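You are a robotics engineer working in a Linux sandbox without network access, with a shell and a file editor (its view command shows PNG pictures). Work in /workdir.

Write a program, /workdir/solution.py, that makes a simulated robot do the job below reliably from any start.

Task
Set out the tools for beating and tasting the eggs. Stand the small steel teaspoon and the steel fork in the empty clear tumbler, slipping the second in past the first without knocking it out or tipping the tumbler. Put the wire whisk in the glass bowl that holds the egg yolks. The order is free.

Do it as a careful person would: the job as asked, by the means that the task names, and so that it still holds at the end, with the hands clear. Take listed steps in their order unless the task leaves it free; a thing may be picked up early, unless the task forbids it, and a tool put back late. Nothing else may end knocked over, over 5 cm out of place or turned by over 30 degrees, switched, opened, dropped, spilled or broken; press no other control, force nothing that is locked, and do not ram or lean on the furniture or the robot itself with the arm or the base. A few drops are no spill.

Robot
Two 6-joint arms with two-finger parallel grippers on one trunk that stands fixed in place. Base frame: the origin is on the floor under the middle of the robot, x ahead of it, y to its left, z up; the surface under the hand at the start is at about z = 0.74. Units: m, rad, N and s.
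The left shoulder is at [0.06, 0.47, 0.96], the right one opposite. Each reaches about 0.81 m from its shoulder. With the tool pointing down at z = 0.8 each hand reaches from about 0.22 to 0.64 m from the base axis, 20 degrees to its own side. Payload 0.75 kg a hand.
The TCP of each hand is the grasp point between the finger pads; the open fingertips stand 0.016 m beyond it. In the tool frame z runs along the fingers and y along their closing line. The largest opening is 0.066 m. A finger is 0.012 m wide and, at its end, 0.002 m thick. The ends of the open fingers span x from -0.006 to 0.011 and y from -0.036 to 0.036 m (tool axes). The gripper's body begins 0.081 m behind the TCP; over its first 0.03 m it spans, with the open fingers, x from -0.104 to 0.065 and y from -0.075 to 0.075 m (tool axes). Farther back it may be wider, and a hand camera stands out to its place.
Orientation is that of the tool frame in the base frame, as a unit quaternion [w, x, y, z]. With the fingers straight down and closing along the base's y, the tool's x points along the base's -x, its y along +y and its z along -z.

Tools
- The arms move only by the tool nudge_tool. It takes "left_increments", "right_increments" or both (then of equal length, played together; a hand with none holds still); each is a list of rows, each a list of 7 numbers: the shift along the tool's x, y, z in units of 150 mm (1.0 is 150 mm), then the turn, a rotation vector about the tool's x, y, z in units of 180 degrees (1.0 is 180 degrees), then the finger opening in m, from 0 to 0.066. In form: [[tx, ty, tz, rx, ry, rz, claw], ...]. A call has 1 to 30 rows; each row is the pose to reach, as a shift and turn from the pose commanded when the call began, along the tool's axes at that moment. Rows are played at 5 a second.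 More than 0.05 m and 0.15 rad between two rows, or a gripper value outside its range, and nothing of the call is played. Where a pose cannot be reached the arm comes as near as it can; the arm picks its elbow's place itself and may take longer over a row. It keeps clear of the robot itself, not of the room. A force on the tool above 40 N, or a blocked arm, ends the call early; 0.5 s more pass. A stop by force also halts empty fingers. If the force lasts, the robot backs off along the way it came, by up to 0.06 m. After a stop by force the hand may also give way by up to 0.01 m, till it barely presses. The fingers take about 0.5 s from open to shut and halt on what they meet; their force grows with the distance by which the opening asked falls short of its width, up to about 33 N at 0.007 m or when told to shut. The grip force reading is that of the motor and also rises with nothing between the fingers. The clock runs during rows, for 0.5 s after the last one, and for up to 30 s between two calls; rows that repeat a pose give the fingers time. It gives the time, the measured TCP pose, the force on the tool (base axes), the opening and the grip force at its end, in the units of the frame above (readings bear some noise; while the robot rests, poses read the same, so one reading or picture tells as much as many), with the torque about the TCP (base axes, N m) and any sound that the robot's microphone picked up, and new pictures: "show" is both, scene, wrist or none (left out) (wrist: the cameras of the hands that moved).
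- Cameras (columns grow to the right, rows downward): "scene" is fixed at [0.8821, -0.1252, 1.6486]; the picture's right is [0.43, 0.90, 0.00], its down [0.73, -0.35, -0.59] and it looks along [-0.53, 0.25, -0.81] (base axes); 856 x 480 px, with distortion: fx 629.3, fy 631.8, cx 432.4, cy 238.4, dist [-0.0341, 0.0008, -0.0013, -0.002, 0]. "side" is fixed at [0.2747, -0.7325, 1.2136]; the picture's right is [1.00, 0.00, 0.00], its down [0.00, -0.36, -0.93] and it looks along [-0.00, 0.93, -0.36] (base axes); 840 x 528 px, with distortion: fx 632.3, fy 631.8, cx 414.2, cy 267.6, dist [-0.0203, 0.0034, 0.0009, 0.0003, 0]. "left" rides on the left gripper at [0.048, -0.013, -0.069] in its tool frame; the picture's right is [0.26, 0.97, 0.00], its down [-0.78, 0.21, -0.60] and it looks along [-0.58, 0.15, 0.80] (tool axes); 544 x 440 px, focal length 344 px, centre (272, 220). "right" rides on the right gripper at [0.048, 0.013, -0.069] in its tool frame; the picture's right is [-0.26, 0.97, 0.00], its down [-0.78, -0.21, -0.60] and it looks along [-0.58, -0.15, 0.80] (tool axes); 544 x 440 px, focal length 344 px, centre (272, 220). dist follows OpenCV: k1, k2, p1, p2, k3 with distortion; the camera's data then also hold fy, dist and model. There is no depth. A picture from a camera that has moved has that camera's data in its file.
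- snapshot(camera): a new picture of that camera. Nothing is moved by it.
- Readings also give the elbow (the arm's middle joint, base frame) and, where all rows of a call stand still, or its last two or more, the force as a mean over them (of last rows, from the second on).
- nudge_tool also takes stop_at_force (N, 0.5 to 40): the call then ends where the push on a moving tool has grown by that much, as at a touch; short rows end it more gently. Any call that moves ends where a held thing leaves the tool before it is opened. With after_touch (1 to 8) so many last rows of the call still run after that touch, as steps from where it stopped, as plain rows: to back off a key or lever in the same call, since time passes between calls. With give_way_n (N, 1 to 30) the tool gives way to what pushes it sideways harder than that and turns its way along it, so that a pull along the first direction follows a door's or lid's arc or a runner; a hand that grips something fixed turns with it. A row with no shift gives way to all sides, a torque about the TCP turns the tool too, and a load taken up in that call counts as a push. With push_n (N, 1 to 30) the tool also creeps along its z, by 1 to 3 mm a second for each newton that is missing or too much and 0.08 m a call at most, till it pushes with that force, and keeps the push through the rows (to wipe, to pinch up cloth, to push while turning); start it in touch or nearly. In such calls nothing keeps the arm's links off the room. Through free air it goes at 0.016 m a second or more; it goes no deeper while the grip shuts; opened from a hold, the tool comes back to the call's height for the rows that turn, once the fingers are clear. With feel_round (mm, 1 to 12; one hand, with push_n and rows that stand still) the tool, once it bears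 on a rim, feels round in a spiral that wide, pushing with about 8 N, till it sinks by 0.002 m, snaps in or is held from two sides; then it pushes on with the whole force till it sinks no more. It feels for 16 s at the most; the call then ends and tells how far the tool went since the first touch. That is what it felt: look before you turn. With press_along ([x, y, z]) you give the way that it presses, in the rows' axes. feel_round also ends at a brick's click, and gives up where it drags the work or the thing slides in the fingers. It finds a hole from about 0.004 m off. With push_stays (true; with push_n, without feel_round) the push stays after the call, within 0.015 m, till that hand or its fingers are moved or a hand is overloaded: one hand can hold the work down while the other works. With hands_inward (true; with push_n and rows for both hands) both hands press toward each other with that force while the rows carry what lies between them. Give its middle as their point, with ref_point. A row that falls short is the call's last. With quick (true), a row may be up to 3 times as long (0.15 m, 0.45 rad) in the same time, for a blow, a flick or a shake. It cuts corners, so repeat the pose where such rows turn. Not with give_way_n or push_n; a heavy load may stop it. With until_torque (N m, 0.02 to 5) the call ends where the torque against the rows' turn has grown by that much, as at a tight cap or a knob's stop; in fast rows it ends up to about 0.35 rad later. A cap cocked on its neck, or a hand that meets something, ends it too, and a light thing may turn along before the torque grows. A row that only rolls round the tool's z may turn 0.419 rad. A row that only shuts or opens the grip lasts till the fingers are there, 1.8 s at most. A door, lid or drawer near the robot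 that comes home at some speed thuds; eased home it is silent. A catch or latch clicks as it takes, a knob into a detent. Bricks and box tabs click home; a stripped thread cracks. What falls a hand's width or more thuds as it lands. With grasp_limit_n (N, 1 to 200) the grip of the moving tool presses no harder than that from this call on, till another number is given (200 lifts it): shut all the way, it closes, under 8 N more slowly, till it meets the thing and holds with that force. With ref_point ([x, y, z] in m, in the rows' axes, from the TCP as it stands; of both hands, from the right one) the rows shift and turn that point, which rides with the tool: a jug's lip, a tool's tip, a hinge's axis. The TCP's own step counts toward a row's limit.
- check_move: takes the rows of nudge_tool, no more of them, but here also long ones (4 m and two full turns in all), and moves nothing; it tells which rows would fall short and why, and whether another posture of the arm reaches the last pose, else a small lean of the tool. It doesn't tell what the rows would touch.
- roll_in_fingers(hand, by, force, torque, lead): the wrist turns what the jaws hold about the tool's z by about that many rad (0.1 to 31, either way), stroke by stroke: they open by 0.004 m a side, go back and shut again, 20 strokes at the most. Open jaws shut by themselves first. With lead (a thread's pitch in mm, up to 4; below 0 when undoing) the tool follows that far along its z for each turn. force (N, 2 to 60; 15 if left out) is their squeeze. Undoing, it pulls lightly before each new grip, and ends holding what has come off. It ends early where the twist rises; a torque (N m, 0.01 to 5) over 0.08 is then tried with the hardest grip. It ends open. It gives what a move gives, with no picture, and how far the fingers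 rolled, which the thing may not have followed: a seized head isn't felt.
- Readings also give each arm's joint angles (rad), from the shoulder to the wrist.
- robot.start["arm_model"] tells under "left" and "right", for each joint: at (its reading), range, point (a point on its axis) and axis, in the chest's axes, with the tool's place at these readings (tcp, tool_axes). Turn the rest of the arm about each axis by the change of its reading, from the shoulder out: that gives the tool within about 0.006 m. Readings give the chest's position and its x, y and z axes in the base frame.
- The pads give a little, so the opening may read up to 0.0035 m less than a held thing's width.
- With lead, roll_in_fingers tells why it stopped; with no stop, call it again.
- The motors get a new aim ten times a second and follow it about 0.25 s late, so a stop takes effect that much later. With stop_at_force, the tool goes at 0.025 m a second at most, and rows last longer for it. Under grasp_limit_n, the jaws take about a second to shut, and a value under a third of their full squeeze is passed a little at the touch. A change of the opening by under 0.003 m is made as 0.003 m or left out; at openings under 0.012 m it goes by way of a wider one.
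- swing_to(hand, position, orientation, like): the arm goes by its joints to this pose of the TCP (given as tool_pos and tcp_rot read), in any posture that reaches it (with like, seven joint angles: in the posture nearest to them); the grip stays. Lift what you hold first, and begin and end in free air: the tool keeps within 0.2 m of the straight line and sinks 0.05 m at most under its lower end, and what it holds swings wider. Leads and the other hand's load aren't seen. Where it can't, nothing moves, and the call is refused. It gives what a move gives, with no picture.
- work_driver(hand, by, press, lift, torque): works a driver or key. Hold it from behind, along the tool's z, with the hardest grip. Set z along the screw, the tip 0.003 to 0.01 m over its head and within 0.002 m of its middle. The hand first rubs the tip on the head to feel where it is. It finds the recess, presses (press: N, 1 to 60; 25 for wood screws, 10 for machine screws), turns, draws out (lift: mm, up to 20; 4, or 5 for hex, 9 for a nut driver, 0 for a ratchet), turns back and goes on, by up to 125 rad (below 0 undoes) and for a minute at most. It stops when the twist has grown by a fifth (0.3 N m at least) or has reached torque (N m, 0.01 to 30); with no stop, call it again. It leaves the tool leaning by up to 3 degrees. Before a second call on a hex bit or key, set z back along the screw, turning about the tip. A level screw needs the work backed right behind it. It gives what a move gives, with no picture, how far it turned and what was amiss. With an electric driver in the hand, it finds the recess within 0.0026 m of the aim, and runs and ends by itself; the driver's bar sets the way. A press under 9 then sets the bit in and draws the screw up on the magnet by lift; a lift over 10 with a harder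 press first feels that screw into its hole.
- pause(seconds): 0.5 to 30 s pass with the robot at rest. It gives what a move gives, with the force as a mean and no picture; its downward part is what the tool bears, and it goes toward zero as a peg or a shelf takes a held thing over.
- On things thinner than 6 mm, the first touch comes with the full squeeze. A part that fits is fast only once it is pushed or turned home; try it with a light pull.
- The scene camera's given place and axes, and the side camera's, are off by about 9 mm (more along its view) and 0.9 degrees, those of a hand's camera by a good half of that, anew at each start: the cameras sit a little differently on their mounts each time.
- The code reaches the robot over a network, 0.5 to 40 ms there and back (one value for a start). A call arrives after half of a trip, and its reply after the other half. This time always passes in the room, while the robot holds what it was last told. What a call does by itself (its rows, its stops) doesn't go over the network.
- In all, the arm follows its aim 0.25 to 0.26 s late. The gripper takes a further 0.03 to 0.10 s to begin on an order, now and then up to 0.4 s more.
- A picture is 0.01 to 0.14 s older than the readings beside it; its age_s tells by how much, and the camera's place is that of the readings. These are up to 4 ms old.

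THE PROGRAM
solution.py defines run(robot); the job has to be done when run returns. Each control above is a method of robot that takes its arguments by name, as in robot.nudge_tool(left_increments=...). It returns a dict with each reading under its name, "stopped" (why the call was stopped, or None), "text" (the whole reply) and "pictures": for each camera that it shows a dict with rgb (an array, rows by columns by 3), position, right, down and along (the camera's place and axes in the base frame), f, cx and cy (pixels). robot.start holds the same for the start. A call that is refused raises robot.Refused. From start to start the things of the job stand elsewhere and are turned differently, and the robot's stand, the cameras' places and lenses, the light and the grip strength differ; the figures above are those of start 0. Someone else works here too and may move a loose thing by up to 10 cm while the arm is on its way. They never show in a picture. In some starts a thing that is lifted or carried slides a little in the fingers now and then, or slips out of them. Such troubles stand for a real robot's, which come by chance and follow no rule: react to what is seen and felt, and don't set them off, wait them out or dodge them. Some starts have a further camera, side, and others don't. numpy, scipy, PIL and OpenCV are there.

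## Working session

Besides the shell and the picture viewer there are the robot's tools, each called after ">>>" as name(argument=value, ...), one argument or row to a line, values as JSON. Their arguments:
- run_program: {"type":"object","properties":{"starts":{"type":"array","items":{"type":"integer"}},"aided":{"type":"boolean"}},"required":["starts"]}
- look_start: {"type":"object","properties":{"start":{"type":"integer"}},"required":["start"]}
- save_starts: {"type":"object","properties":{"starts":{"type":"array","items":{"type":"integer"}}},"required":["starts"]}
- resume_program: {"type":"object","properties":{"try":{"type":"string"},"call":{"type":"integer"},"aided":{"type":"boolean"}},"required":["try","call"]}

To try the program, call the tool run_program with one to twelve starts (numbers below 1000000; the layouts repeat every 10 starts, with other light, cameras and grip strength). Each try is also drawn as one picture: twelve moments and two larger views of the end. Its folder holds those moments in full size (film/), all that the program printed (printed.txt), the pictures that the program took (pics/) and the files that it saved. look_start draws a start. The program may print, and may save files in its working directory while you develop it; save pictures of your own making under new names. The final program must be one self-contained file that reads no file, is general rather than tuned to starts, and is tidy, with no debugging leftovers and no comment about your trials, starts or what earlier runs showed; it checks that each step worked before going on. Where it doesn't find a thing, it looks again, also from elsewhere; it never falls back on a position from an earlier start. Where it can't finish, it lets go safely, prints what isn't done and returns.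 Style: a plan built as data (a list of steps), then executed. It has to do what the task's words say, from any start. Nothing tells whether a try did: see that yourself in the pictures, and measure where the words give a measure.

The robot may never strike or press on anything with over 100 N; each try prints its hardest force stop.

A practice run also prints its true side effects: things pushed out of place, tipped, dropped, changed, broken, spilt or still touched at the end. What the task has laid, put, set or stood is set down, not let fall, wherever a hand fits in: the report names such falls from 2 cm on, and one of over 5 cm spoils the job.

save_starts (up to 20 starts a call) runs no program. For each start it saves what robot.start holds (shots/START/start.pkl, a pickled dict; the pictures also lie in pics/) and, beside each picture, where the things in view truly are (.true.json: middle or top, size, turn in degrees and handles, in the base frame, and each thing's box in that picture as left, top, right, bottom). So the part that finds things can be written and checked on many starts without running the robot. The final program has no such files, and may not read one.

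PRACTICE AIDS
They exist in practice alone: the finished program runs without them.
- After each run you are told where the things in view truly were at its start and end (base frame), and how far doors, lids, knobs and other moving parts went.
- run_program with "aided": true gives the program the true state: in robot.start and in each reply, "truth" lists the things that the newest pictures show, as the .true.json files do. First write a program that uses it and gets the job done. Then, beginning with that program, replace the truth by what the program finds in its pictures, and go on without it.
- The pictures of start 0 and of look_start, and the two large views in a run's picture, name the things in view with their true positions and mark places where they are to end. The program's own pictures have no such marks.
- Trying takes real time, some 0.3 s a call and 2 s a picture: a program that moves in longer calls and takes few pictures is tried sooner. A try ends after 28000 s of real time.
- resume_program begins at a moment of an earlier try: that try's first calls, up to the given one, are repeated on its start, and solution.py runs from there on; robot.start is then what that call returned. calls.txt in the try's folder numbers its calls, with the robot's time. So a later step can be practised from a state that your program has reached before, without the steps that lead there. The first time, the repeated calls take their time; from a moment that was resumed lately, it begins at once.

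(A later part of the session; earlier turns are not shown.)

```bash
cd /workdir; cat src/20_vision.py
```

```text
# ---------------------------------------------------------------- seeing

RANDOM = np.random.default_rng(0)
WORKTOP = np.array([[0.18, -0.60], [0.75, 0.50]])
CIRCLE = heading(np.linspace(0, 2 * np.pi, 48, endpoint=False))
# A finger's edges as its own camera sees them: tool x, y outward from the pad, z.
FINGER_EDGE = np.array([[0.016, 0.024, -0.035], [0.005, 0.0015, 0.016],
                        [-0.005, 0.0, 0.016], [-0.022, 0.005, -0.035]])


def climb(score, guess, spread, tries=300, rounds=8):
    """Maximise score over rows of parameters by drawing ever closer round the best rows."""
    best, step = np.atleast_2d(guess), np.array(spread, float)
    for _ in range(rounds):
        drawn = best[RANDOM.integers(len(best), size=tries)] + RANDOM.normal(size=(tries, len(step))) * step
        drawn[:len(best)] = best
        value = score(drawn)
        best = drawn[np.argsort(-value)[:12]]
        step = 0.35 * (step + np.minimum(best.std(0), step))
    middle = best.mean(0)
    at_middle = score(middle[None])[0]
    return (middle, at_middle) if at_middle > value.max() - 0.02 else (best[0], value.max())


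def table_grid(area, step, height=TABLE):
    x, y = np.meshgrid(*(np.arange(a, b, step) for a, b in zip(*area)), indexing="ij")
    return np.stack([x, y, np.full_like(x, height)], -1)


def around(point, reach):
    return point[:2] + np.array([[-reach], [reach]])


def blur(image, sigma):
    return cv2.GaussianBlur(np.float32(image), (0, 0), sigma)


class View:
    """One picture with its camera. A hand's picture comes with its tool's pose and opening."""

    def __init__(self, picture, tool=None, opening=None, mount=np.zeros(3)):
        self.eye = np.array(picture["position"], float)
        axes = np.stack([picture["right"], picture["down"], picture["along"]], 1)
        self.R = Rotation.from_matrix(axes).as_matrix()
        self.focal = np.array([picture["f"], picture.get("fy", picture["f"])])
        self.centre = np.array([picture["cx"], picture["cy"]]) - 0.5
        self.lens = picture.get("dist")
        light = np.log(picture["rgb"].astype(np.float32) + 8)
        self.grey = light.mean(2)
        self.warmth = blur(light[..., 0] - light[..., 1:].mean(2), 0.8)
        self.yellow = light[..., 1] - light[..., 2]
        self.clear = np.ones_like(self.grey)
        self.tool, self.opening = tool, opening
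        if tool is not None:
            self.eye += tool.R @ mount
            self.hide_fingers()
        self.learn_table()

    def project(self, points):
        q = (points - self.eye) @ self.R
        uv = np.clip(q[..., :2] / np.maximum(q[..., 2:], 0.005), -2, 2)
        if self.lens is not None:
            k1, k2, p1, p2, k3 = self.lens
            r2 = (uv * uv).sum(-1, keepdims=True)
            skew = uv[..., :1] * p2 + uv[..., 1:] * p1
            uv = uv * (1 + r2 * (k1 + r2 * (k2 + r2 * k3)) + 2 * skew) + r2 * [p2, p1]
        return uv * self.focal + self.centre

    def sample(self, image, uv):
        flat = uv.reshape(-1, 2).astype(np.float32)
        rows = np.resize(flat, (len(flat) // 1000 + 1, 1000, 2))
        return cv2.remap(image, rows, None, cv2.INTER_LINEAR).ravel()[:len(flat)].reshape(uv.shape[:-1])

    def pixel(self, points):
        """What one pixel spans at these places."""
        return np.linalg.norm(points - self.eye, axis=-1) / self.focal[0]

    def at_height(self, point, height):
        """The place at that height on the ray through the point."""
        return self.eye + (point - self.eye) * (height - self.eye[2]) / (point[2] - self.eye[2])

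    def finger_edges(self, shift=np.zeros(3)):
        corners = [(FINGER_EDGE + [0, self.opening / 2, 0]) * [1, side, 1] for side in (-1, 1)]
        return self.project(self.tool.place(np.array(corners) - shift[..., None, None, :]))

    def hide_fingers(self):
        for a, b, c, d in self.finger_edges():
            outer, inner = b + 2000 * unit(a - b), c + 2000 * unit(d - c)
            wedge = np.array([outer, b, c, inner, outer + inner - b]).astype(np.int32)
            cv2.fillPoly(self.clear, [wedge], 0)
            cv2.polylines(self.clear, [wedge], True, 0, 5)

    def mount_error(self):
        """How far the camera sits from its given place, told by the dark fingers' edges."""
        grey = blur(self.grey, 1.5)
        part = np.linspace([0.6, 0.2, 0.02], [0.98, 0.8, 0.4], 8).T[..., None]

        def contrast(shifts):
            edge = self.finger_edges(shifts)
            way = np.diff(edge, axis=2)[..., None, :]
            spots = edge[:, :, :-1, None] + way * part
            out = unit(way)[..., ::-1] * np.array([[1, -1], [-1, 1]])[:, None, None]
            steps = [self.sample(grey, spots + out * d) - self.sample(grey, spots - out * d) for d in (2, 6)]
            return np.clip(steps, 0, 1).mean((0, 2, 3, 4))

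        return climb(contrast, np.zeros(3), [0.004] * 3, 600)

    def learn_table(self):
        """Measure each pixel's warmth (tint) and darkness (shade) against the bare table near it."""
        spots = table_grid([(0.25, -0.55), (0.55, 0.3)], 0.004)
        uv = self.project(spots)
        shown = self.sample(self.clear, uv) > 0.99
        self.tint = self.shade = self.plain = self.bare = np.zeros_like(self.grey)
        if shown.sum() < 50:
            return
        grey, warmth = (self.sample(image, uv[shown]) for image in (self.grey, self.warmth))
        level = np.percentile(grey, 70)
        counts, edges = np.histogram(warmth[grey > level - 0.3], np.arange(-0.6, 0.6, 0.004))
        hue = edges[np.convolve(counts, [1, 2, 3, 2, 1], "same").argmax()] + 0.002
        self.bare = np.float32((abs(blur(self.warmth, 2) - hue) < 0.015) & (self.grey > level - 0.7))
        sigma = min(40, 0.03 / self.pixel(spots[shown]).min())

        def spread(image):
            small = cv2.resize(np.float32(image), None, fx=0.25, fy=0.25, interpolation=cv2.INTER_AREA)
            return cv2.resize(blur(small, sigma / 4), image.shape[::-1])

        for width in (0.04, 0.022):
            table = self.clear * (abs(self.warmth - hue) < width) * (self.grey > level - 0.45)
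            weight = spread(table) + 0.01
            hue = (spread(table * self.warmth) + 0.01 * hue) / weight
            level = (spread(table * self.grey) + 0.01 * level) / weight
        self.tint, self.shade = np.float32(self.warmth - hue), np.float32(level - self.grey)
        self.plain = self.clear * (abs(self.tint) < 0.1)


def sections(view, thing, poses):
    """For each pose and section of a utensil: its pixel, pixels per metre across it, half its width."""
    spine = poses.place(thing.spine)
    across = unit(np.cross(poses.R[:, None, :, 0], spine - view.eye))
    share = across @ poses.R
    middle = view.project(spine)
    step = (view.project(spine + across * 0.005) - middle) / 0.005
    return middle, step, np.hypot(thing.wide * share[..., 1], thing.thick * share[..., 2])


def steel_match(view, thing, poses, slack=0.0, unseen=0.35):
    """How well the picture shows the utensil at each pose; 1 is a perfect match.

    Steel is warmer in hue than the table, or mirrors something much darker or brighter.
    """
    middle, step, half = sections(view, thing, poses)
    beside = half + np.maximum(0.0015, 2.2 / np.maximum(np.linalg.norm(step, axis=-1), 1)) + slack
    offsets = np.array([-beside, beside] + [half * k for k in (-0.85, -0.55, -0.25, 0.25, 0.55, 0.85)])
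    uv = middle + offsets[..., None] * step
    grey, tint = view.sample(view.grey, uv), view.sample(view.tint, uv)
    seen = view.sample(view.plain, uv[:2]).min(0) > 0.99
    warm = (tint[2:] - 0.004) / np.where(thing.wiry, 0.018, 0.028)
    dark = (grey[:2].min(0) - grey[2:] - 0.2) / 0.35
    bright = (grey[2:] - grey[:2].max(0) - 0.1) / 0.3
    halves = np.clip(np.max([warm, dark, bright], 0), 0, 1).reshape(2, 3, *half.shape)
    cue = np.where(thing.wiry, halves.max(1), halves.mean(1))
    cue = 0.5 * (cue.min(0) + cue.mean(0)) - np.clip((tint[:2].max(0) - 0.015) / 0.03, 0, 1)
    beyond_the_ends = np.clip(cue * seen, 0, 1)[:, SECTIONS:].sum(1)
    return np.where(seen, cue, unseen)[:, :SECTIONS].mean(1) - 0.04 * beyond_the_ends


def lying(rows):
    """Poses on the table from rows of x, y, z and yaw."""
    return Pose(rows[..., :3], turn(2, rows[..., 3]))


def candidates(view, thing, seeds):
    """The best poses of a lying utensil whose handle covers one of the seeds, as (score, pose)."""
    rows = np.array([np.c_[seeds + heading(yaw) * 0.2 * thing.length, np.full(len(seeds), yaw)]
                     for yaw in rad(np.arange(0, 360, 4))])
    scores = np.ravel([steel_match(view, thing, lying(part), 0.002) for part in rows])
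    rows, found = rows.reshape(-1, 4), []
    for _ in range(6):
        row = rows[scores.argmax()]
        scores[(apart(rows, row) < 0.03) & (abs(wrap(rows[:, 3] - row[3])) < 0.4)] = -1
        row, score = climb(lambda r: steel_match(view, thing, lying(r)) - (8 * (r[:, 2] - TABLE)) ** 2,
                           row, [0.004, 0.004, 0.003, 0.04], 200, 6)
        found.append((score, lying(row)))
    return found


def overlap(a, pose_a, b, pose_b):
    gaps = apart(pose_a.place(a.spine)[:, None], pose_b.place(b.spine)) - a.wide[:, None] - b.wide
    return max((gaps.min(0) < 0).mean(), (gaps.min(1) < 0).mean()) > 0.3


def identify(view, things, area):
    """The utensils that lie in the area, as {thing: (score, pose)}; no steel is counted twice."""
    spots = table_grid(area, 0.002, TABLE + 0.006)
    uv = view.project(spots)
    cue = np.maximum(view.sample(view.tint, uv) / 0.03, (view.sample(view.shade, uv) - 0.4) / 0.5)
    cue = blur(np.clip(cue, 0, 1), 0.8) * (cv2.blur(view.sample(view.plain, uv), (11, 11)) > 0.8)
    order = np.argsort(-cue[::2, ::2], axis=None)[:500]
    seeds = spots[::2, ::2].reshape(-1, 3)[order] - UP * 0.006
    choices = [[None] + [(thing, *c) for c in candidates(view, thing, seeds) if c[0] > 0.6] for thing in things]

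    def worth(choice):
        if any(overlap(a, pose_a, b, pose_b) for (a, _, pose_a), (b, _, pose_b) in combinations(choice, 2)):
            return -1
        return sum((score - 0.6) * thing.length ** 0.5 for thing, score, _ in choice)

    best = max(([c for c in choice if c] for choice in product(*choices)), key=worth)
    return {thing: (score, pose) for thing, score, pose in best}


def disc(radius):
    return cv2.getStructuringElement(cv2.MORPH_ELLIPSE, (2 * radius + 1, 2 * radius + 1))


def find_tumbler(view, area):
    """The middle of the tumbler's rim, which shows as a thin dark ring, and how sure that is."""
    spots = table_grid(area, 0.003, TABLE + TUMBLER.height).reshape(-1, 3)
    spots = spots[view.sample(np.ones_like(view.grey), view.project(spots)) > 0.5]
    if len(spots) == 0:
        return None, 0
    pixel = np.percentile(view.pixel(spots), 30)
    size = int(np.clip(0.004 / pixel, 2, 12))
    line = cv2.morphologyEx(blur(view.grey, 0.7), cv2.MORPH_BLACKHAT, disc(size)) * view.clear
    strong = np.clip(line / 0.3, 0, 1)
    wide = cv2.dilate(strong, disc(max(1, size // 2))) - blur(strong, 3 * size)
    ring = CIRCLE * (TUMBLER.radius - 0.0015)
    spots = np.concatenate([view.eye + (spots - view.eye) * k for k in (0.95, 1.0, 1.05)])
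    rough = sum(view.sample(wide, view.project(spots + point)) for point in ring[::2])
    soft = blur(np.sqrt(line), max(0.7, 0.0007 / pixel))

    def rims(rows):
        middle = rows[:, :3] + unit(rows[:, :3] - view.eye) * rows[:, 3:4]
        return Pose(middle, turn(0, rows[:, 4]) @ turn(1, rows[:, 5]))

    def darkness(rows):
        return view.sample(soft, view.project(rims(rows).place(ring))).mean(1) - 0.5 * (rows[:, 4:] ** 2).sum(1)

    spread = [0.001, 0.001, 0.001, 6 * pixel, 0.03, 0.03]
    fits = [climb(darkness, np.r_[spots[k], 0, 0, 0], spread) for k in np.argsort(-rough)[:3]]
    rim = rims(max(fits, key=lambda fit: fit[1])[0][None])
    peak = cv2.dilate(line, disc(1))
    on, inside, outside = (view.sample(peak, view.project(rim.place(ring * k))) for k in (1, 0.8, 1.2))
    return rim.p[0], ((on > 0.12) & (on > 1.5 * np.minimum(inside, outside))).mean()


def find_bowl(view, area):
    """The middle of the rim of the bluish glass bowl, and how sure that is."""
    spots = table_grid(area, 0.006, TABLE + BOWL.height)
    bluish = np.float32(view.tint < -0.045) * (view.shade < 1.2) * view.clear
    spots = spots[cv2.blur(view.sample(bluish, view.project(spots)), (29, 29)) > 0.15]
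    if len(spots) == 0:
        return None, 0
    walls = np.array([CIRCLE * BOWL.radius * width - UP * BOWL.height * depth
                      for width, depth in ((1, 0), (0.88, 0.4), (0.7, 0.72))])
    tint, grey = blur(view.tint, 1), blur(view.grey, 1)

    def edge(centres, gap):
        middle = view.project(centres)[:, None]
        out = view.project(centres[:, None, None] + walls) - middle[:, None]
        out = np.take_along_axis(out, np.linalg.norm(out, axis=-1).argmax(1)[:, None, :, None], 1)[:, 0]
        uv = np.array([middle + out * (1 - gap), middle + out * (1 + gap)])
        (inner, outer), (dim, light) = view.sample(tint, uv), view.sample(grey, uv)
        cue = np.maximum((np.minimum(outer, 0.02) - inner) / 0.06, np.minimum(light - dim, 0.25) / 0.35)
        return np.where(view.sample(view.clear, uv).min(0) > 0.99, np.clip(cue, 0, 1), 0.25).mean(1)

    first = spots[edge(spots, 0.09).argmax()]
    centre, _ = climb(lambda c: edge(c, 0.025) + edge(c, 0.06) - (10 * (c[:, 2] - first[2])) ** 2,
                      first, [0.006] * 3)
    return centre, edge(centre[None], 0.05)[0]


def shows_yolks(view, rim):
    uv = view.project(table_grid(around(rim, 0.06), 0.003, TABLE + 0.015))
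    yellow = view.sample(view.yellow - np.median(view.yellow[view.plain > 0]), uv)
    return ((yellow > 0.35) & (view.sample(view.tint, uv) > 0.45)).mean() > 0.03
```

```bash
cd /workdir; cat src/30_arm.py; cat src/40_plan.py
```

```text
# ---------------------------------------------------------------- one arm

OPEN = 0.066
FINGERTIP = 0.016
CAMERA = np.array([0.048, 0.0, -0.069])
SAG = 0.025
# The hand as balls in the tool frame: x, y, z, radius. A finger's y counts from its pad.
FINGER_BALLS = np.array([[0, 2, 11, 5], [0, 5, -3, 9], [0, 9, -20, 14], [14, 13, -45, 16],
                         [-14, 13, -45, 16], [0, 12, -65, 20]]) / 1000
BODY_BALLS = np.array([[0, y, -94, 22] for y in (-57, -20, 20, 57)] + [
    [48, 0, -80, 20], [-78, 0, -115, 34], [-40, 0, -125, 25], [0, 0, -130, 38], [0, 0, -170, 40]]) / 1000


class Trouble(Exception):
    """A step did not work; the message tells how."""


def fingers_down(yaw, pitch=0.0, roll=0.0):
    """Tool axes with the camera looking toward yaw and the fingers pitched toward it."""
    return turn(2, yaw) @ turn(0, roll) @ turn(1, np.pi - np.asarray(pitch))


class Arm:
    def __init__(self, robot, name):
        self.robot, self.name = robot, name
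        model = robot.start["arm_model"][name]
        _, shoulder, _, elbow, _, wrist, _ = np.array(model["point"])
        self.shoulder = shoulder + robot.start["chest position"]
        self.side = np.sign(self.shoulder[1])
        self.upper, self.fore, self.hand = np.linalg.norm(
            [elbow - shoulder, wrist - elbow, model["tcp"] - wrist], axis=1)
        self.read(robot.start)
        self.aim, self.claw = self.pose, OPEN
        self.mount = np.zeros(3)

    def read(self, reply):
        quaternion = np.roll(reply[f"{self.name}_tcp_rot"], -1)
        self.pose = Pose(np.array(reply[f"{self.name}_tool_pos"]), Rotation.from_quat(quaternion).as_matrix())
        self.opening = reply[f"{self.name}_grip_width"]

    def wrist(self, pose):
        return pose.p - pose.R[..., 2] * self.hand

    def joints(self, pose):
        """Swing, lift, bend, twist, nod and roll that give the tool this pose."""
        reach = self.wrist(pose) - self.shoulder
        cosine = ((reach ** 2).sum(-1) - self.upper ** 2 - self.fore ** 2) / (2 * self.upper * self.fore)
        swing, bend = bearing(reach), np.arccos(np.clip(cosine, -1, 1))
        lift = (np.arctan2(apart(reach, 0 * UP), reach[..., 2])
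                - np.arctan2(self.fore * np.sin(bend), self.upper + self.fore * np.cos(bend)))
        M = (turn(2, swing) @ turn(1, lift + bend)).swapaxes(-1, -2) @ pose.R
        return np.stack([swing, lift, bend, bearing(M[..., 2]), np.arccos(np.clip(M[..., 2, 2], -1, 1)),
                         np.arctan2(M[..., 2, 1], -M[..., 2, 0])], -1)

    def elbow(self, joints):
        return self.shoulder + (turn(2, joints[..., 0]) @ turn(1, joints[..., 1]))[..., 2] * self.upper

    def pose_of(self, joints):
        swing, lift, bend, twist, nod, roll = np.moveaxis(joints, -1, 0)
        forearm = turn(2, swing) @ turn(1, lift + bend)
        R = forearm @ turn(2, twist) @ turn(1, nod) @ turn(2, roll)
        return Pose(self.elbow(joints) + forearm[..., 2] * self.fore + R[..., 2] * self.hand, R)

    def ease(self, pose):
        """1 where the arm holds the pose with room to spare, 0 or less where it should not go."""
        span = np.linalg.norm(self.wrist(pose) - self.shoulder, axis=-1)
        _, lift, _, twist, nod, roll = np.moveaxis(self.joints(pose), -1, 0)
        return np.minimum(1, np.min([
            (self.upper + self.fore - 0.014 - span) / 0.035, (span - 0.22) / 0.05, (1.36 - lift) / 0.1,
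            (nod - 0.15) / 0.25, (2.17 - nod) / 0.12, (3.03 - abs(twist)) / 0.25, (3.03 - abs(roll)) / 0.2], 0))

    def raised(self, pose, rise):
        """The pose so much higher, drawn in toward the shoulder where the arm would stretch more."""
        reach = self.wrist(pose) - self.shoulder
        span = np.maximum(np.linalg.norm(reach, axis=-1), 0.555)
        level = apart(reach, 0 * UP)
        most = np.sqrt(np.maximum(span ** 2 - (reach[..., 2] + rise) ** 2, 0.01))
        return pose + (UP * rise - heading(bearing(reach)) * np.maximum(level - most, 0)[..., None])

    def balls(self, pose, opening):
        """Centres and radii of balls that cover fingers, hand and forearm."""
        finger = FINGER_BALLS + [0, opening / 2, 0, 0]
        hand = np.concatenate([finger, finger * [1, -1, 1, 1], BODY_BALLS])
        wrist, elbow = self.wrist(pose), self.elbow(self.joints(pose))
        forearm = np.stack([wrist + (elbow - wrist) * part for part in (0, 0.25, 0.5, 0.75)], -2)
        return np.concatenate([pose.place(hand[:, :3]), forearm], -2), np.r_[hand[:, 3], [0.045] * 4]

    def play(self, poses):
        """Run through poses that lie one row apart."""
        while poses:
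            back = self.aim.inverse()
            part = list(takewhile(lambda pose: pose.angle_to(self.aim) < 2.8, poses[:30]))
            rows = [np.r_[step.p / 0.15, Rotation.from_matrix(step.R).as_rotvec() / np.pi, self.claw].tolist()
                    for step in (back @ pose for pose in part)]
            reply = self.robot.nudge_tool(**{f"{self.name}_increments": rows})
            self.read(reply)
            if reply["stopped"]:
                self.aim = self.pose
                raise Trouble(f"the {self.name} arm was stopped: {reply['stopped']}")
            self.aim, poses = part[-1], poses[len(part):]

    def line(self, goal, step=0.025):
        start = self.aim
        twist = Rotation.from_matrix(start.R.T @ goal.R).as_rotvec()
        rows = 1 + int(max(np.linalg.norm(goal.p - start.p) / step, np.linalg.norm(twist) / 0.12))
        self.play([Pose(start.p + (goal.p - start.p) * t, start.R @ Rotation.from_rotvec(twist * t).as_matrix())
                   for t in np.arange(1, rows + 1) / rows])

    def steer(self, goal, step=0.012):
        """Go straight to the goal, allowing for how far the soft joints now trail their aim."""
        self.line(Pose(goal.p + self.aim.p - self.pose.p, goal.R @ self.pose.R.T @ self.aim.R), step)

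    def set_fingers(self, claw):
        self.claw = claw
        self.play([self.aim] * 3)

    def touch_down(self, expected):
        """Sink in small steps till the hand stops following, a little below that height at most."""
        for _ in range(20):
            before = self.pose.p[2]
            self.line(self.aim + -0.003 * UP)
            stalled = before - self.pose.p[2] < 0.001 and self.pose.p[2] < expected + 0.01
            if stalled or self.pose.p[2] < expected - 0.008:
                self.line(self.aim + 0.005 * UP)
                return
            if self.pose.p[2] - self.aim.p[2] > 0.025:
                break
        raise Trouble(f"the {self.name} hand met something above the table")

    def look(self):
        reply = self.robot.snapshot(camera=self.name)
        self.read(reply)
        return View(reply["pictures"][self.name], self.pose, self.opening, self.mount)

# ---------------------------------------------------------------- choosing how to do it

LEAN = rad(17)
WHISK_SLOPE = rad(29)
# Heights over the grasp at which the hand looks, and how far back it stays to see the whole handle.
APPROACH = [(0.11, 0.05), (0.05, 0.03), (0.014, 0.0)]


@dataclass
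class Grip:
    """Where and how an arm takes a lying utensil: distance from its tip and the fingers' angles."""
    arm: Arm
    thing: Utensil
    along: float
    pitch: float
    roll: float = 0.0
    skew: float = 0.0

    @property
    def opening(self):
        return self.thing.gauge + 0.025

    def tool(self):
        """The tool's pose in the utensil's frame, with the fingers on the table."""
        R = fingers_down(self.skew, self.pitch, self.roll)
        rise = 0.0055 * abs(np.sin(self.pitch)) + self.opening / 2 * abs(np.sin(self.roll))
        return Pose(np.array([self.thing.length / 2 - self.along, 0, rise]) - R[:, 2] * FINGERTIP, R)

    def shut(self):
        """Shutting the fingers turns the utensil in line with them."""
        return replace(self, skew=0.0)

    def above(self, pose, height, back):
        return self.arm.raised(pose @ (self.tool() + [-back, 0, 0]), height)


@dataclass
class Entry:
    """A way into a vessel: the utensil's poses over the mouth and at rest, counted from the rim's middle."""
    mouth: Pose
    rest: Pose

    def at(self, depth):
        return Pose(self.mouth.p + (self.rest.p - self.mouth.p) * depth, self.rest.R)


def entries(thing, vessel):
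    """Cutlery goes in head first and leans away from the hand; the whisk's handle comes to lie on the rim."""
    for azimuth in rad(np.arange(-180.0, 180, 10)):
        ahead, aside = heading(azimuth), heading(azimuth + np.pi / 2)
        if vessel is TUMBLER:
            R = turn(2, azimuth + np.pi) @ turn(1, np.pi / 2 - LEAN)
            tip = R @ thing.point(0.0)
            for offset in (-0.007, 0, 0.007):
                yield Entry(Pose(aside * offset - ahead * 0.008 + UP * 0.025 - tip, R),
                            Pose(aside * offset - ahead * 0.016 + UP * (0.013 - vessel.height) - tip, R))
        else:
            R = turn(2, azimuth) @ turn(1, WHISK_SLOPE + rad(4))
            head = ahead * 0.025 - R @ thing.point(0.045)
            yield Entry(Pose(head + UP * 0.05, R), Pose(head + UP * (0.036 - vessel.height), R))


def ball_gap(centres, radii, others, other_radii):
    return (np.linalg.norm(centres[..., None, :] - others, axis=-1) - other_radii).min(-1) - radii


def body_of(thing, pose):
    return pose.place(thing.spine[:SECTIONS:2]), np.maximum(thing.wide, thing.thick)[:SECTIONS:2]


class Table:
    """What is known to stand where, and the choices that follow from it."""

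    def __init__(self, arms):
        self.arms = arms
        self.rims, self.poses = {}, {}
        self.votes = np.zeros(table_grid(WORKTOP, 0.005).shape[:2])

    def note_bare_parts(self, view):
        spots = table_grid(WORKTOP, 0.005)
        uv = view.project(spots)
        self.votes += view.sample(view.clear, uv) * (view.sample(view.bare, uv) - 0.5) / view.pixel(spots) ** 2

    def room(self, points):
        """How far these places lie inside the bare part of the table."""
        bare = cv2.medianBlur(np.uint8(self.votes > 0), 5)
        bare = cv2.morphologyEx(np.pad(bare, 9), cv2.MORPH_CLOSE, disc(7))
        cell = np.clip(np.round((points[..., :2] - WORKTOP[0]) / 0.005) + 9, 0, np.array(bare.shape) - 1).astype(int)
        return cv2.distanceTransform(bare, cv2.DIST_L2, 3)[cell[..., 0], cell[..., 1]] * 0.005

    def gap(self, centres, radii, without=()):
        """The least distance from these balls to the robot's stand, the vessels and the utensils."""
        def to_block(beside, top):
            return np.hypot(np.maximum(beside, 0), np.maximum(centres[..., 2] - top, 0)) - radii

        gaps = [to_block(centres[..., 0] - 0.165, 0.83)]
        gaps += [to_block(apart(centres, rim) - vessel.radius, TABLE + vessel.height)
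                 for vessel, rim in self.rims.items() if vessel not in without]
        gaps += [ball_gap(centres, radii, *body_of(thing, pose))
                 for thing, pose in self.poses.items() if thing not in without]
        return np.min(gaps, 0).min(-1)

    def merit(self, arm, tool, opening, without=()):
        """1 for a pose of the tool that is easy and well clear of everything, 0 or less for a bad one."""
        centres, radii = arm.balls(tool, opening)
        body_height = (centres[..., 2] - radii - TABLE)[..., 2 * len(FINGER_BALLS):].min(-1)
        return np.minimum(arm.ease(tool), (np.minimum(self.gap(centres, radii, without), body_height) - 0.004) / 0.02)

    def grip_merit(self, grip, pose):
        stages = [(grip.above(pose, *stage), OPEN) for stage in APPROACH[:2]] + [(pose @ grip.tool(), grip.opening)]
        merit = np.min([self.merit(grip.arm, *stage, without=[grip.thing]) for stage in stages], 0)
        return merit - 0.3 * abs(grip.pitch - 0.2) - 0.5 * abs(grip.roll) - 0.8 * abs(grip.skew)

    def entry_merit(self, grip, vessel, entry):
        """How well the hand fits along this way in, and how freely the utensil passes the others."""
        thing, merits, passing = grip.thing, [], []
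        for depth in (0, 0.5, 0.75, 1):
            pose = entry.at(depth) + self.rims[vessel]
            tool = pose @ grip.shut().tool()
            merits.append(np.minimum(grip.arm.ease(tool), 2 * self.merit(grip.arm, tool, grip.opening, [thing])))
            passing.append(self.gap(*body_of(thing, pose), without=[thing, vessel]))
        merits.append(self.merit(grip.arm, backed_off(tool, vessel), grip.opening, [thing]) * 2)
        ahead = unit(entry.rest.R[..., :2, 0])[..., 0] * (-1 if vessel is TUMBLER else 1)
        centred = -8 * abs(((entry.rest.p - entry.rest.p * UP) * entry.rest.R[..., 1]).sum(-1))
        return np.min(merits, 0) + 30 * (np.minimum(np.min(passing, 0), 0.008) - 0.008).clip(-0.012) + 0.1 * (ahead - 1) + centred

    def best_entry(self, grip, vessel):
        ways = list(entries(grip.thing, vessel))
        stacked = Entry(*(stack([getattr(way, part) for way in ways]) for part in ("mouth", "rest")))
        merits = self.entry_merit(grip, vessel, stacked)
        return merits.max(), ways[merits.argmax()]

    def placing_grips(self, thing, vessel):
        """Grips by the end of the handle, each with the merit of its best way into the vessel."""
        for arm, pitch in product(self.arms, rad([-8, 2, 12, 22, 32])):
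            grip = Grip(arm, thing, thing.holds[0], pitch)
            merit, entry = self.best_entry(grip, vessel)
            if merit > -0.3:
                yield from ((merit, replace(grip, skew=skew), entry) for skew in rad([0, -10, 10]))

    def direct(self, thing, vessel):
        """The best way to take the utensil straight to its vessel: merit, grip, entry."""
        options = [(self.grip_merit(grip, self.poses[thing]), merit, grip, entry)
                   for merit, grip, entry in self.placing_grips(thing, vessel)]
        if not options:
            raise Trouble(f"no arm finds a way into the {vessel.name}")
        taking, _, grip, entry = max(options, key=lambda o: min(o[0], o[1] + 0.3) + 0.3 * o[1])
        return taking, grip, entry

    def stopover(self, thing, vessel, grips):
        """The best free spot to move the utensil to with one of these grips: merit, grip, pose."""
        spots = table_grid(WORKTOP, 0.025).reshape(-1, 3)
        spots = spots[self.room(spots) > 0.03]
        rows = np.concatenate([np.c_[spots, np.full(len(spots), yaw)] for yaw in rad(np.arange(0, 360, 15))])
        centres, radii = body_of(thing, lying(rows))
        free = np.minimum((self.room(centres) - radii).min(-1), self.gap(centres, radii, [thing]))
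        rows, free = rows[free > 0.012], free[free > 0.012]
        if len(rows) == 0:
            raise Trouble(f"there is no free spot for the {thing.name}")
        onward = np.full(len(rows), -1.0)
        for merit, grip, _ in self.placing_grips(thing, vessel):
            if grip.skew == 0:
                onward = np.maximum(onward, np.minimum(self.grip_merit(grip, lying(rows)), merit + 0.3))
        onward = np.minimum(onward, free / 0.04)
        keep = np.argsort(-onward)[:600]
        rows, onward, here = rows[keep], onward[keep], self.poses[thing]
        effort = 0.5 * apart(rows, here.p) + 0.04 * here.angle_to(lying(rows))
        options = []
        for taking, grip in grips:
            merit = np.minimum(np.minimum(self.grip_merit(grip.shut(), lying(rows)) + 0.2, taking + 0.2), onward)
            best = (merit - effort).argmax()
            options.append((merit[best] - effort[best] + 0.3 * taking, merit[best], grip, lying(rows[best])))
        return max(options, key=lambda option: option[0])[1:]

    def carrying_grips(self, thing):
        """The best grips for just moving the utensil, with their merits."""
        grips = [Grip(arm, thing, *how) for arm in self.arms for how in product(
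            thing.holds[1:], rad([-25, -12, 0, 12, 25]), rad([0, -12, 12, -22, 22]), rad([0, -12, 12]))]
        rated = [(self.grip_merit(grip, self.poses[thing]), grip) for grip in grips]
        return sorted(rated, key=lambda pair: -pair[0])[:12]

    def vantage(self, arm, target, yaw, distances=(0.32,), keep_off=None):
        """A pose of the open hand that has the target between the fingers in its picture."""
        swerve, pitch, distance = (a.ravel() for a in np.meshgrid(
            rad(np.arange(-60, 61, 15)), rad([-20, -10, 0, 10, 20]), distances))
        R = fingers_down(yaw + swerve, pitch)
        tools = Pose(target + (R @ unit(CAMERA)) * distance[:, None], R)
        centres, radii = arm.balls(tools, OPEN)
        merit = np.minimum(arm.ease(tools), self.gap(centres, radii) / 0.07)
        if keep_off is not None:
            merit = np.minimum(merit, ball_gap(centres, radii, *keep_off).min(-1) / 0.08)
        best = (merit - 0.3 * abs(swerve) - 0.3 * abs(pitch) - distance).argmax()
        return Pose(tools.p[best], R[best]) if merit[best] > 0.3 else None

    def route(self, arm, goal, load=None):
        """Rows that lead the arm up, across and down to the goal, as low as is safe."""
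        other = next(a for a in self.arms if a is not arm)
        without, best = [load.thing] if load else [], (-np.inf, None)
        for level in np.arange(min(arm.aim.p[2], goal.p[2]), 1.25, 0.03):
            stops = [arm.aim] + [arm.raised(pose, max(0, level - pose.p[2])) for pose in (arm.aim, goal)] + [goal]
            legs = [joint_rows(arm, a, b) for a, b in zip(stops, stops[1:])]
            tools = arm.pose_of(legs[1]) + -SAG * UP
            centres, radii = arm.balls(tools, arm.claw)
            gap = ball_gap(centres, radii, *other.balls(other.pose, OPEN)).min() - 0.02
            if load:
                carried, sizes = body_of(load.thing, tools @ load.tool().inverse())
                centres, radii = np.concatenate([centres, carried], -2), np.r_[radii, sizes]
            gap = min(gap, self.gap(centres, radii, without).min(), (centres[..., 2] - radii).min() - TABLE - 0.005)
            merit = min(gap / 0.025, 2 + 2 * min(arm.ease(stops[1]), arm.ease(stops[2])))
            if merit > best[0]:
                best = merit, np.concatenate([leg[1:] for leg in legs])
            if merit >= 1:
                break
        if best[0] < 0:
            raise Trouble(f"the {arm.name} arm finds no free way")
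        return [arm.pose_of(joints) for joints in best[1]]


def stack(poses):
    return Pose(np.array([pose.p for pose in poses]), np.array([pose.R for pose in poses]))


def backed_off(tool, vessel):
    """Where the opened hand goes to leave the handle free."""
    return tool + (UP * 0.03 - tool.R[..., 2] * (0.06 if vessel is TUMBLER else 0.04))


def joint_rows(arm, start, goal):
    """Joint angles from start to goal, near enough to each other to be played as rows."""
    first, last = arm.joints(start), arm.joints(goal)
    fine = arm.pose_of(np.linspace(first, last, 21))
    steps = Pose(fine.p[1:], fine.R[1:]), Pose(fine.p[:-1], fine.R[:-1])
    most = max(np.linalg.norm(steps[0].p - steps[1].p, axis=1).max() / 0.035, steps[0].angle_to(steps[1]).max() / 0.13)
    return np.linspace(first, last, int(np.ceil(20 * most - 1e-3)) + 1)
```

```bash
cd /workdir; cat dev/common.py; cat dev/t4.py; cat dev/mont.py; cat solution.py | head -150; cat runs/010_start8/calls.txt | head -50
```

```text
import json,pickle,glob,numpy as np,cv2
def load(s): return pickle.load(open(f'/workdir/shots/{s}/start.pkl','rb'))
def truth(s):
    th={}
    for f in glob.glob(f'/workdir/shots/{s}/pics/*.true.json'):
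        for t in json.load(open(f))['things']:
            if 'centre' in t: th[t['name']]=t
    return th
def project(p,P):
    P=np.asarray(P,float)-p['position']
    x,y,z=P@p['right'],P@p['down'],P@p['along']
    x=x/z;y=y/z
    if 'dist' in p:
        k1,k2,p1,p2,k3=p['dist'];r2=x*x+y*y;g=1+k1*r2+k2*r2**2+k3*r2**3
        x,y=x*g+2*p1*x*y+p2*(r2+2*x*x),y*g+p1*(r2+2*y*y)+2*p2*x*y
    return np.stack([p['cx']+p['f']*x,p['cy']+p.get('fy',p['f'])*y],-1)
def topview(p,z=0.745,x0=0.15,x1=0.6,y0=-0.55,y1=0.25,res=0.001):
    xs=np.arange(x0,x1,res);ys=np.arange(y0,y1,res)
    X,Y=np.meshgrid(xs,ys,indexing='ij')
    uv=project(p,np.stack([X,Y,np.full_like(X,z)],-1)).astype(np.float32)
    return cv2.remap(p['rgb'],uv[...,0],uv[...,1],cv2.INTER_CUBIC)
import sys,time,pickle,types;sys.path.insert(0,'dev')
from common import load,truth
exec(''.join(open('src/'+f).read() for f in('10_base.py','20_vision.py','30_arm.py','40_plan.py')))
np.set_printoptions(precision=3,suppress=True,linewidth=170)
G=lambda g:f"{g.arm.name} s={g.along} a={np.degrees(g.pitch):.0f} r={np.degrees(g.roll):.0f} k={np.degrees(g.skew):.0f}"
for s in range(10):
    st=load(s);th=truth(s);rb=types.SimpleNamespace(start=st);T=Table([Arm(rb,'left'),Arm(rb,'right')])
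    T.note_bare_parts(View(st['pictures']['scene']))
    T.rims={TUMBLER:np.r_[th['tumbler']['centre'][:2],0.832],BOWL:np.r_[th['glass bowl']['centre'][:2],0.825]}
    for U in(TEASPOON,FORK,WHISK): T.poses[U]=lying(np.r_[th[U.name]['centre'][:2],0.74,rad(th[U.name]['yaw'])])
    for U,V in((TEASPOON,TUMBLER),(FORK,TUMBLER),(WHISK,BOWL)):
        t0=time.time();m,g,e=T.direct(U,V);line=f'{s} {U.name[:5]:5s} direct {m:.2f} '
        if m<0.45:
            m2,g2,sp=T.stopover(U,V,T.carrying_grips(U));T.poses[U]=sp
            line+=f'-> relay {m2:.2f} {G(g2)} to {sp.p[:2]} {np.degrees(bearing(sp.R[:,0])):.0f} ';m,g,e=T.direct(U,V);line+=f'direct {m:.2f} '
        az=bearing(e.rest.R[:,0])+(np.pi if V is TUMBLER else 0)
        print(line,G(g),f'az {np.degrees(wrap(az)):.0f} off {(e.rest.p*e.rest.R[:,1]).sum():.3f} em {T.entry_merit(g,V,e):.2f} {time.time()-t0:.1f}s')
        if V is TUMBLER:
            R=turn(2,az+np.pi)@turn(1,rad(57));T.poses[U]=Pose(T.rims[V]-UP*0.08-heading(az)*0.022-R@U.point(0.0),R)
import sys,cv2,numpy as np
# mont.py out cols scale file[:x0,y0,x1,y1[,zoom]] ...
out,cols,sc=sys.argv[1],int(sys.argv[2]),float(sys.argv[3]);ims=[]
for a in sys.argv[4:]:
    f,*c=a.split(':');im=cv2.imread(f);z=sc
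    if c:
        v=[float(x) for x in c[0].split(',')];x0,y0,x1,y1=map(int,v[:4]);im=im[y0:y1,x0:x1]
        if len(v)>4: z=v[4]
    im=cv2.resize(im,None,fx=z,fy=z,interpolation=cv2.INTER_CUBIC if z>1 else cv2.INTER_AREA)
    cv2.putText(im,f.split('/')[-1][:-4],(3,12),0,0.4,(0,255,255),1);ims.append(im)
h=max(i.shape[0] for i in ims);w=max(i.shape[1] for i in ims);rows=-(-len(ims)//cols)
W=np.zeros((rows*h,cols*w,3),np.uint8)
for k,i in enumerate(ims): W[k//cols*h:k//cols*h+i.shape[0],k%cols*w:k%cols*w+i.shape[1]]=i
cv2.imwrite('/workdir/pics/'+out+'.png',W)
import numpy as np, cv2, pickle
from scipy.spatial.transform import Rotation as Rot
np.set_printoptions(precision=4, suppress=True, linewidth=160)
UP=np.array([0,0,1.0])
def rz(a): return Rot.from_rotvec([0,0,a]).as_matrix()
def ry(a): return Rot.from_rotvec([0,a,0]).as_matrix()
def rx(a): return Rot.from_rotvec([a,0,0]).as_matrix()
def unit(v): return np.asarray(v,float)/np.linalg.norm(v)
def hd(a): return np.array([np.cos(a),np.sin(a),0.])
def tool_rot(yaw,pitch=0.0):
    "tool -x points along yaw; pitch>0 tilts the fingers toward yaw"
    return rz(yaw)@ry(np.pi-pitch)
class Arm:
    def __init__(s,robot,name,log):
        s.robot,s.name,s.log=robot,name,log
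        m=robot.start['arm_model'][name]
        P=np.array(m['point']);s.sh=P[1]+robot.start['chest position']
        s.sg=m['axis'][0][2]
        s.l1=np.linalg.norm(P[3]-P[1]);s.l2=np.linalg.norm(P[5]-P[3]);s.l3=np.linalg.norm(m['tcp']-P[5])
        e=P[3]-P[1];s.off=np.arctan2(e@hd(s.sg*m['at'][0]),e[2])-m['at'][1]
        s.rng=np.array(m['range']);s.read(robot.start);s.cp,s.cR=s.p.copy(),s.R.copy();s.grip=0.066
    def read(s,r):
        n=s.name;s.p=np.array(r[n+'_tool_pos']);s.R=Rot.from_quat(np.roll(r[n+'_tcp_rot'],-1)).as_matrix()
        s.q=np.array(r[n+'_joint angles']);s.w=r[n+'_grip_width'];s.F=np.array(r[n+'_ft_force']);s.gf=r[n+'_grip_force'];s.last=r
    def fk(s,q):
        B=rz(s.sg*q[0]);R=B@ry(q[1]+q[3]);W=s.sh+B@ry(q[1]+s.off)@UP*s.l1+R@UP*s.l2
        R=R@rz(s.sg*q[4])@ry(q[5])@rz(s.sg*q[6]);return W+R[:,2]*s.l3,R
    def ik(s,p,R,flip=False):
        W=p-R[:,2]*s.l3-s.sh;d=np.linalg.norm(W)
        c=(d*d-s.l1**2-s.l2**2)/(2*s.l1*s.l2)
        if abs(c)>1: return None
        b=np.arccos(c);h=np.arctan2(W[1],W[0])
        a=np.arctan2(np.hypot(W[0],W[1]),W[2])-np.arctan2(s.l2*np.sin(b),s.l1+s.l2*np.cos(b))
        M=(rz(h)@ry(a+b)).T@R;k=-1 if flip else 1
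        q=np.array([s.sg*h,a-s.off,0,b+s.off,s.sg*np.arctan2(k*M[1,2],k*M[0,2]),k*np.arccos(np.clip(M[2,2],-1,1)),s.sg*np.arctan2(k*M[2,1],-k*M[2,0])])
        return q
    def margin(s,q):
        if q is None: return -9
        m=np.minimum(q-s.rng[:,0],s.rng[:,1]-q);m[2]=9;m[3]=q[3]-s.off-0.2;return m.min()
    def say(s,tag):
        e=Rot.from_matrix(s.R@s.cR.T).as_rotvec()
        print(f"[{len(s.log)}] t={s.last['time']:.1f} {s.name} {tag}: p={s.p} p-cmd={(s.p-s.cp)*1000} rot={np.degrees(e).round(1)} F={s.F} w={s.w} gf={s.gf} q={s.q.round(2)} stop={s.last['stopped']}")
    def play(s,poses,grip=None,tag='',**kw):
        if grip is not None: s.grip=grip
        show=kw.pop('show',None)
        while poses:
            n=min(30,len(poses))
            for i in range(n):
                if Rot.from_matrix(s.cR.T@poses[i][1]).magnitude()>2.9: n=i;break
            part,poses=poses[:n],poses[n:]
            rows=[[*(s.cR.T@(p-s.cp)/0.15),*(Rot.from_matrix(s.cR.T@R).as_rotvec()/np.pi),s.grip] for p,R in part]
            k=dict(kw)
            if show and not poses: k['show']=show
            r=s.robot.nudge_tool(**{s.name+'_increments':[[float(v) for v in x] for x in rows]},**k)
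            s.cp,s.cR=part[-1];s.read(r);s.log.append((tag,s.name,r));s.say(tag) if not tag.startswith('_') else 0
            if r['stopped']:
                print(r['stopped']);s.cp,s.cR=s.p.copy(),s.R.copy();break
        return r
    def line(s,p,R=None,step=0.03,turn=0.12,hold=0,**kw):
        R=s.cR if R is None else R;p=np.array(p,float);w=Rot.from_matrix(s.cR.T@R).as_rotvec()
        n=max(1,int(np.ceil(max(np.linalg.norm(p-s.cp)/step,np.linalg.norm(w)/turn))))
        P=[(s.cp+(p-s.cp)*t,s.cR@Rot.from_rotvec(w*t).as_matrix()) for t in np.arange(1,n+1)/n]
        return s.play(P+[P[-1]]*hold,**kw)
    def joints(s,p,R,**kw):
        q0=s.ik(s.cp,s.cR);q0=s.q if q0 is None else q0;q1=s.ik(p,R)
        n=2
        while True:
            P=[s.fk(q0+(q1-q0)*t) for t in np.arange(n+1)/n]
            if all(np.linalg.norm(a[0]-b[0])<0.04 and Rot.from_matrix(a[1].T@b[1]).magnitude()<0.14 for a,b in zip(P,P[1:])): break
            n+=1
        return s.play(P[1:],**kw)
    def settle(s,p,R,**kw):
        return s.line(s.cp+p-s.p,R@s.R.T@s.cR,**kw)
def things(r,th=None):
    th={} if th is None else th
    t=r.get('truth')
    if isinstance(t,dict): t=t.get('things',t)
    for x in t or []:
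        if 'centre' in x: th[x['name']]=x
    return th
def tell(r,names=('teaspoon','fork','whisk','tumbler')):
    th=things(r)
    for n in names:
        if n in th: print('    ',{k:v for k,v in th[n].items() if k not in('box','size','handles')})
def run(robot):
    log=[];A=Arm(robot,'right',log);L=Arm(robot,'left',log)
    th=things(robot.start);out=[]
    L.line([0.3,0.42,1.05],tag='_away')
    cam=np.array([0.048,0.013,-0.069])
    for n,d in(('teaspoon',0.16),('fork',0.2),('whisk',0.26)):
        t=th[n];c=np.array(t['centre']);yaw=np.radians(t['yaw'])
        for ang in(0,68):
            for az in(yaw+np.pi/2,yaw-np.pi/2):
                a=np.radians(ang);R=tool_rot(az,a-np.radians(16));pos=c-(hd(az)*np.sin(a)-UP*np.cos(a))*d;p=pos-R@cam
                if min(A.margin(A.ik(p,R)),A.margin(A.ik(np.array([p[0],p[1],0.95]),R)))<0.03 or np.cos(az-1)<0: print('skip',n,ang);continue
                A.line([A.cp[0],A.cp[1],max(A.cp[2],0.95)],tag='_up')
                A.joints(np.array([p[0],p[1],0.95]),R,tag='_x')
                r=A.line(p,tag='_'+n+str(ang),show='wrist')
                out.append(dict(tag=n+str(ang),hand=A.name,pic=r['pictures'][A.name],p=A.p,R=A.R,q=A.q,truth=r['truth'],w=A.w))
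    pickle.dump(dict(shots=out,th=th),open('data.pkl','wb'))
1 2.8 s nudge_tool
2 3.5 s nudge_tool
3 8.1 s nudge_tool
4 9.6 s nudge_tool
5 11.1 s nudge_tool
6 12.5 s nudge_tool
7 14.1 s nudge_tool
8 15.6 s nudge_tool
9 19.8 s nudge_tool
10 20.5 s nudge_tool
11 21.2 s nudge_tool
12 24.7 s nudge_tool
13 26.0 s nudge_tool
```

View /workdir/start0/pics/000_scene.png

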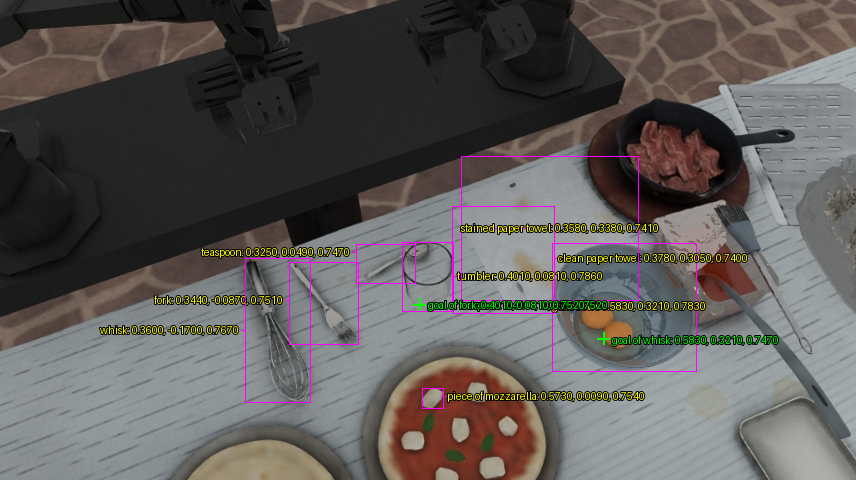

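```bash
cd /workdir; ls runs/003_start0 runs/003_start0/pics | head -80; cat dev/e2.py | head -80; python3 dev/t4.py
```

```text
runs/003_start0:
calls.txt
film
film.png
pics
printed.txt
solution.py

runs/003_start0/pics:
000_left.json
000_left.png
000_right.json
000_right.png
000_scene.json
000_scene.png
000_side.json
000_side.png
005_right.json
005_right.png
006_right.json
006_right.png
013_right.json
013_right.png
013_scene.json
013_scene.png
018_right.json
018_right.png
018_scene.json
018_scene.png
020_right.json
020_right.png
020_scene.json
020_scene.png
022_right.json
022_right.png
022_scene.json
022_scene.png
032_right.json
032_right.png
032_scene.json
032_scene.png
033_right.json
033_right.png
033_scene.json
033_scene.png
034_right.json
034_right.png
034_scene.json
034_scene.png
039_right.json
039_right.png
040_right.json
040_right.png
047_right.json
047_right.png
047_scene.json
047_scene.png
052_right.json
052_right.png
052_scene.json
052_scene.png
054_right.json
054_right.png
054_scene.json
054_scene.png
056_right.json
056_right.png
056_scene.json
056_scene.png
066_right.json
066_right.png
066_scene.json
066_scene.png
067_right.json
067_right.png
067_scene.json
067_scene.png
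068_right.json
068_right.png
068_scene.json
def run(robot):
    log=[];A=Arm(robot,'right',log);L=Arm(robot,'left',log)
    th=things(robot.start)
    L.line([0.3,0.38,1.05],tag='_away')
    C=np.array(th['tumbler']['centre']);C[2]=0.74
    al=np.radians(5);lean=np.radians(25)
    for name,back,azs in (('teaspoon',0.122,np.radians([80,90,100])),('fork',0.145,np.radians([10,20,30]))):
        held=pick(A,th[name],name,back,al)
        az=best_az(A,held,C,al,lean,azs)
        stand(A,held,C,al,lean,az)
    A.joints(np.array([0.3,-0.25,1.05]),tool_rot(0),tag='home',show='both')
    robot.snapshot(camera='side')
0 teasp direct 1.00  right s=0.113 a=12 r=0 k=0 az 20 off 0.000 em 0.99 0.5s
0 fork  direct 0.95  right s=0.156 a=2 r=0 k=0 az 20 off 0.000 em 0.63 0.5s
0 whisk direct -2.23 -> relay 1.00 right s=0.2 a=12 r=0 k=0 to [ 0.33 -0.15] -60 direct 1.00  left s=0.24 a=12 r=0 k=0 az 0 off 0.000 em 1.00 3.7s
1 teasp direct 1.00  right s=0.113 a=12 r=0 k=0 az 0 off 0.000 em 1.00 0.5s
1 fork  direct 0.95  right s=0.156 a=2 r=0 k=0 az 0 off 0.000 em 0.64 0.5s
1 whisk direct -3.78 -> relay 1.00 right s=0.2 a=12 r=0 k=0 to [ 0.305 -0.175] -75 direct 1.00  left s=0.24 a=12 r=0 k=0 az 0 off 0.000 em 1.00 3.2s
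2 teasp direct 0.12 -> relay 1.00 right s=0.068 a=0 r=-12 k=0 to [ 0.43 -0.15] 105 direct 1.00  right s=0.113 a=12 r=0 k=0 az 10 off 0.000 em 1.00 5.5s
2 fork  direct 0.95  right s=0.156 a=2 r=0 k=0 az 10 off 0.000 em 0.64 0.5s
2 whisk direct -2.43 -> relay 0.89 right s=0.2 a=12 r=0 k=0 to [ 0.355 -0.225] -75 direct 0.89  left s=0.24 a=32 r=0 k=0 az 0 off 0.000 em 1.00 2.7s
3 teasp direct 0.71  left s=0.113 a=12 r=0 k=0 az 60 off 0.000 em 0.95 0.5s
3 fork  direct 1.00  left s=0.156 a=12 r=0 k=0 az 0 off 0.000 em 0.64 0.5s
3 whisk direct -6.68 -> relay 1.00 right s=0.2 a=-12 r=0 k=0 to [ 0.355 -0.15 ] -75 direct 1.00  left s=0.24 a=12 r=0 k=0 az 0 off 0.000 em 1.00 3.6s
4 teasp direct -0.65 -> relay 1.00 left s=0.068 a=0 r=12 k=0 to [0.305 0.   ] -60 direct 1.00  left s=0.113 a=12 r=0 k=0 az 0 off 0.000 em 1.00 5.3s
4 fork  direct 0.95  right s=0.156 a=2 r=0 k=0 az 0 off 0.000 em 0.64 0.5s
4 whisk direct -3.27 -> relay 1.00 right s=0.2 a=12 r=-12 k=0 to [ 0.305 -0.175] -75 direct 1.00  left s=0.24 a=12 r=0 k=0 az 0 off 0.000 em 1.00 3.2s
5 teasp direct 1.00  right s=0.113 a=12 r=0 k=0 az 30 off 0.000 em 0.99 0.5s
5 fork  direct 0.95  right s=0.156 a=2 r=0 k=0 az 10 off 0.000 em 0.64 0.5s
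5 whisk direct -2.86 -> relay 0.94 right s=0.2 a=12 r=0 k=0 to [ 0.355 -0.175] -60 direct 0.94  left s=0.24 a=22 r=0 k=0 az 0 off 0.000 em 1.00 2.7s
6 teasp direct 0.66  right s=0.113 a=-8 r=0 k=10 az 30 off 0.000 em 0.35 0.5s
6 fork  direct 0.95  right s=0.156 a=2 r=0 k=0 az 20 off 0.000 em 0.63 0.5s
6 whisk direct -2.86 -> relay 0.94 right s=0.2 a=12 r=0 k=0 to [ 0.405 -0.125] -30 direct 0.94  left s=0.24 a=22 r=0 k=0 az 0 off 0.000 em 1.00 2.5s
7 teasp direct 0.94  left s=0.113 a=22 r=0 k=0 az 0 off 0.000 em 1.00 0.5s
7 fork  direct 1.00  right s=0.156 a=12 r=0 k=0 az 0 off 0.000 em 0.64 0.5s
7 whisk direct -2.86 -> relay 0.87 right s=0.2 a=12 r=0 k=0 to [ 0.38  -0.225] -60 direct 0.87  left s=0.24 a=32 r=0 k=0 az 0 off 0.000 em 1.00 3.9s
8 teasp direct -0.05 -> relay 0.99 right s=0.068 a=12 r=-12 k=0 to [ 0.355 -0.225] 120 direct 1.00  right s=0.113 a=12 r=0 k=0 az 10 off 0.000 em 1.00 6.2s
8 fork  direct 0.95  right s=0.156 a=2 r=0 k=0 az 10 off 0.000 em 0.64 0.5s
8 whisk direct -14.08 -> relay 0.94 right s=0.2 a=12 r=0 k=0 to [ 0.405 -0.175] -60 direct 0.94  left s=0.24 a=22 r=0 k=0 az 0 off 0.000 em 1.00 2.9s
9 teasp direct 0.40 -> relay 1.00 right s=0.068 a=12 r=0 k=0 to [ 0.355 -0.05 ] 120 direct 1.00  right s=0.113 a=12 r=0 k=0 az 10 off 0.000 em 1.00 6.1s
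9 fork  direct 0.76  right s=0.156 a=-8 r=0 k=0 az 10 off 0.000 em 0.64 0.5s
9 whisk direct -2.44 -> relay 0.98 right s=0.2 a=12 r=0 k=0 to [ 0.38 -0.15] -60 direct 0.98  left s=0.24 a=12 r=0 k=0 az 0 off 0.000 em 1.00 3.2s
```

```bash
cd /workdir; P=runs/003_start0/pics; python3 dev/mont.py m1 4 0.7 $P/013_right.png $P/018_right.png $P/020_right.png $P/022_right.png $P/032_right.png $P/033_right.png $P/034_right.png $P/047_right.png $P/052_right.png $P/054_right.png $P/056_right.png $P/068_right.png
```

```text
(no output)
```

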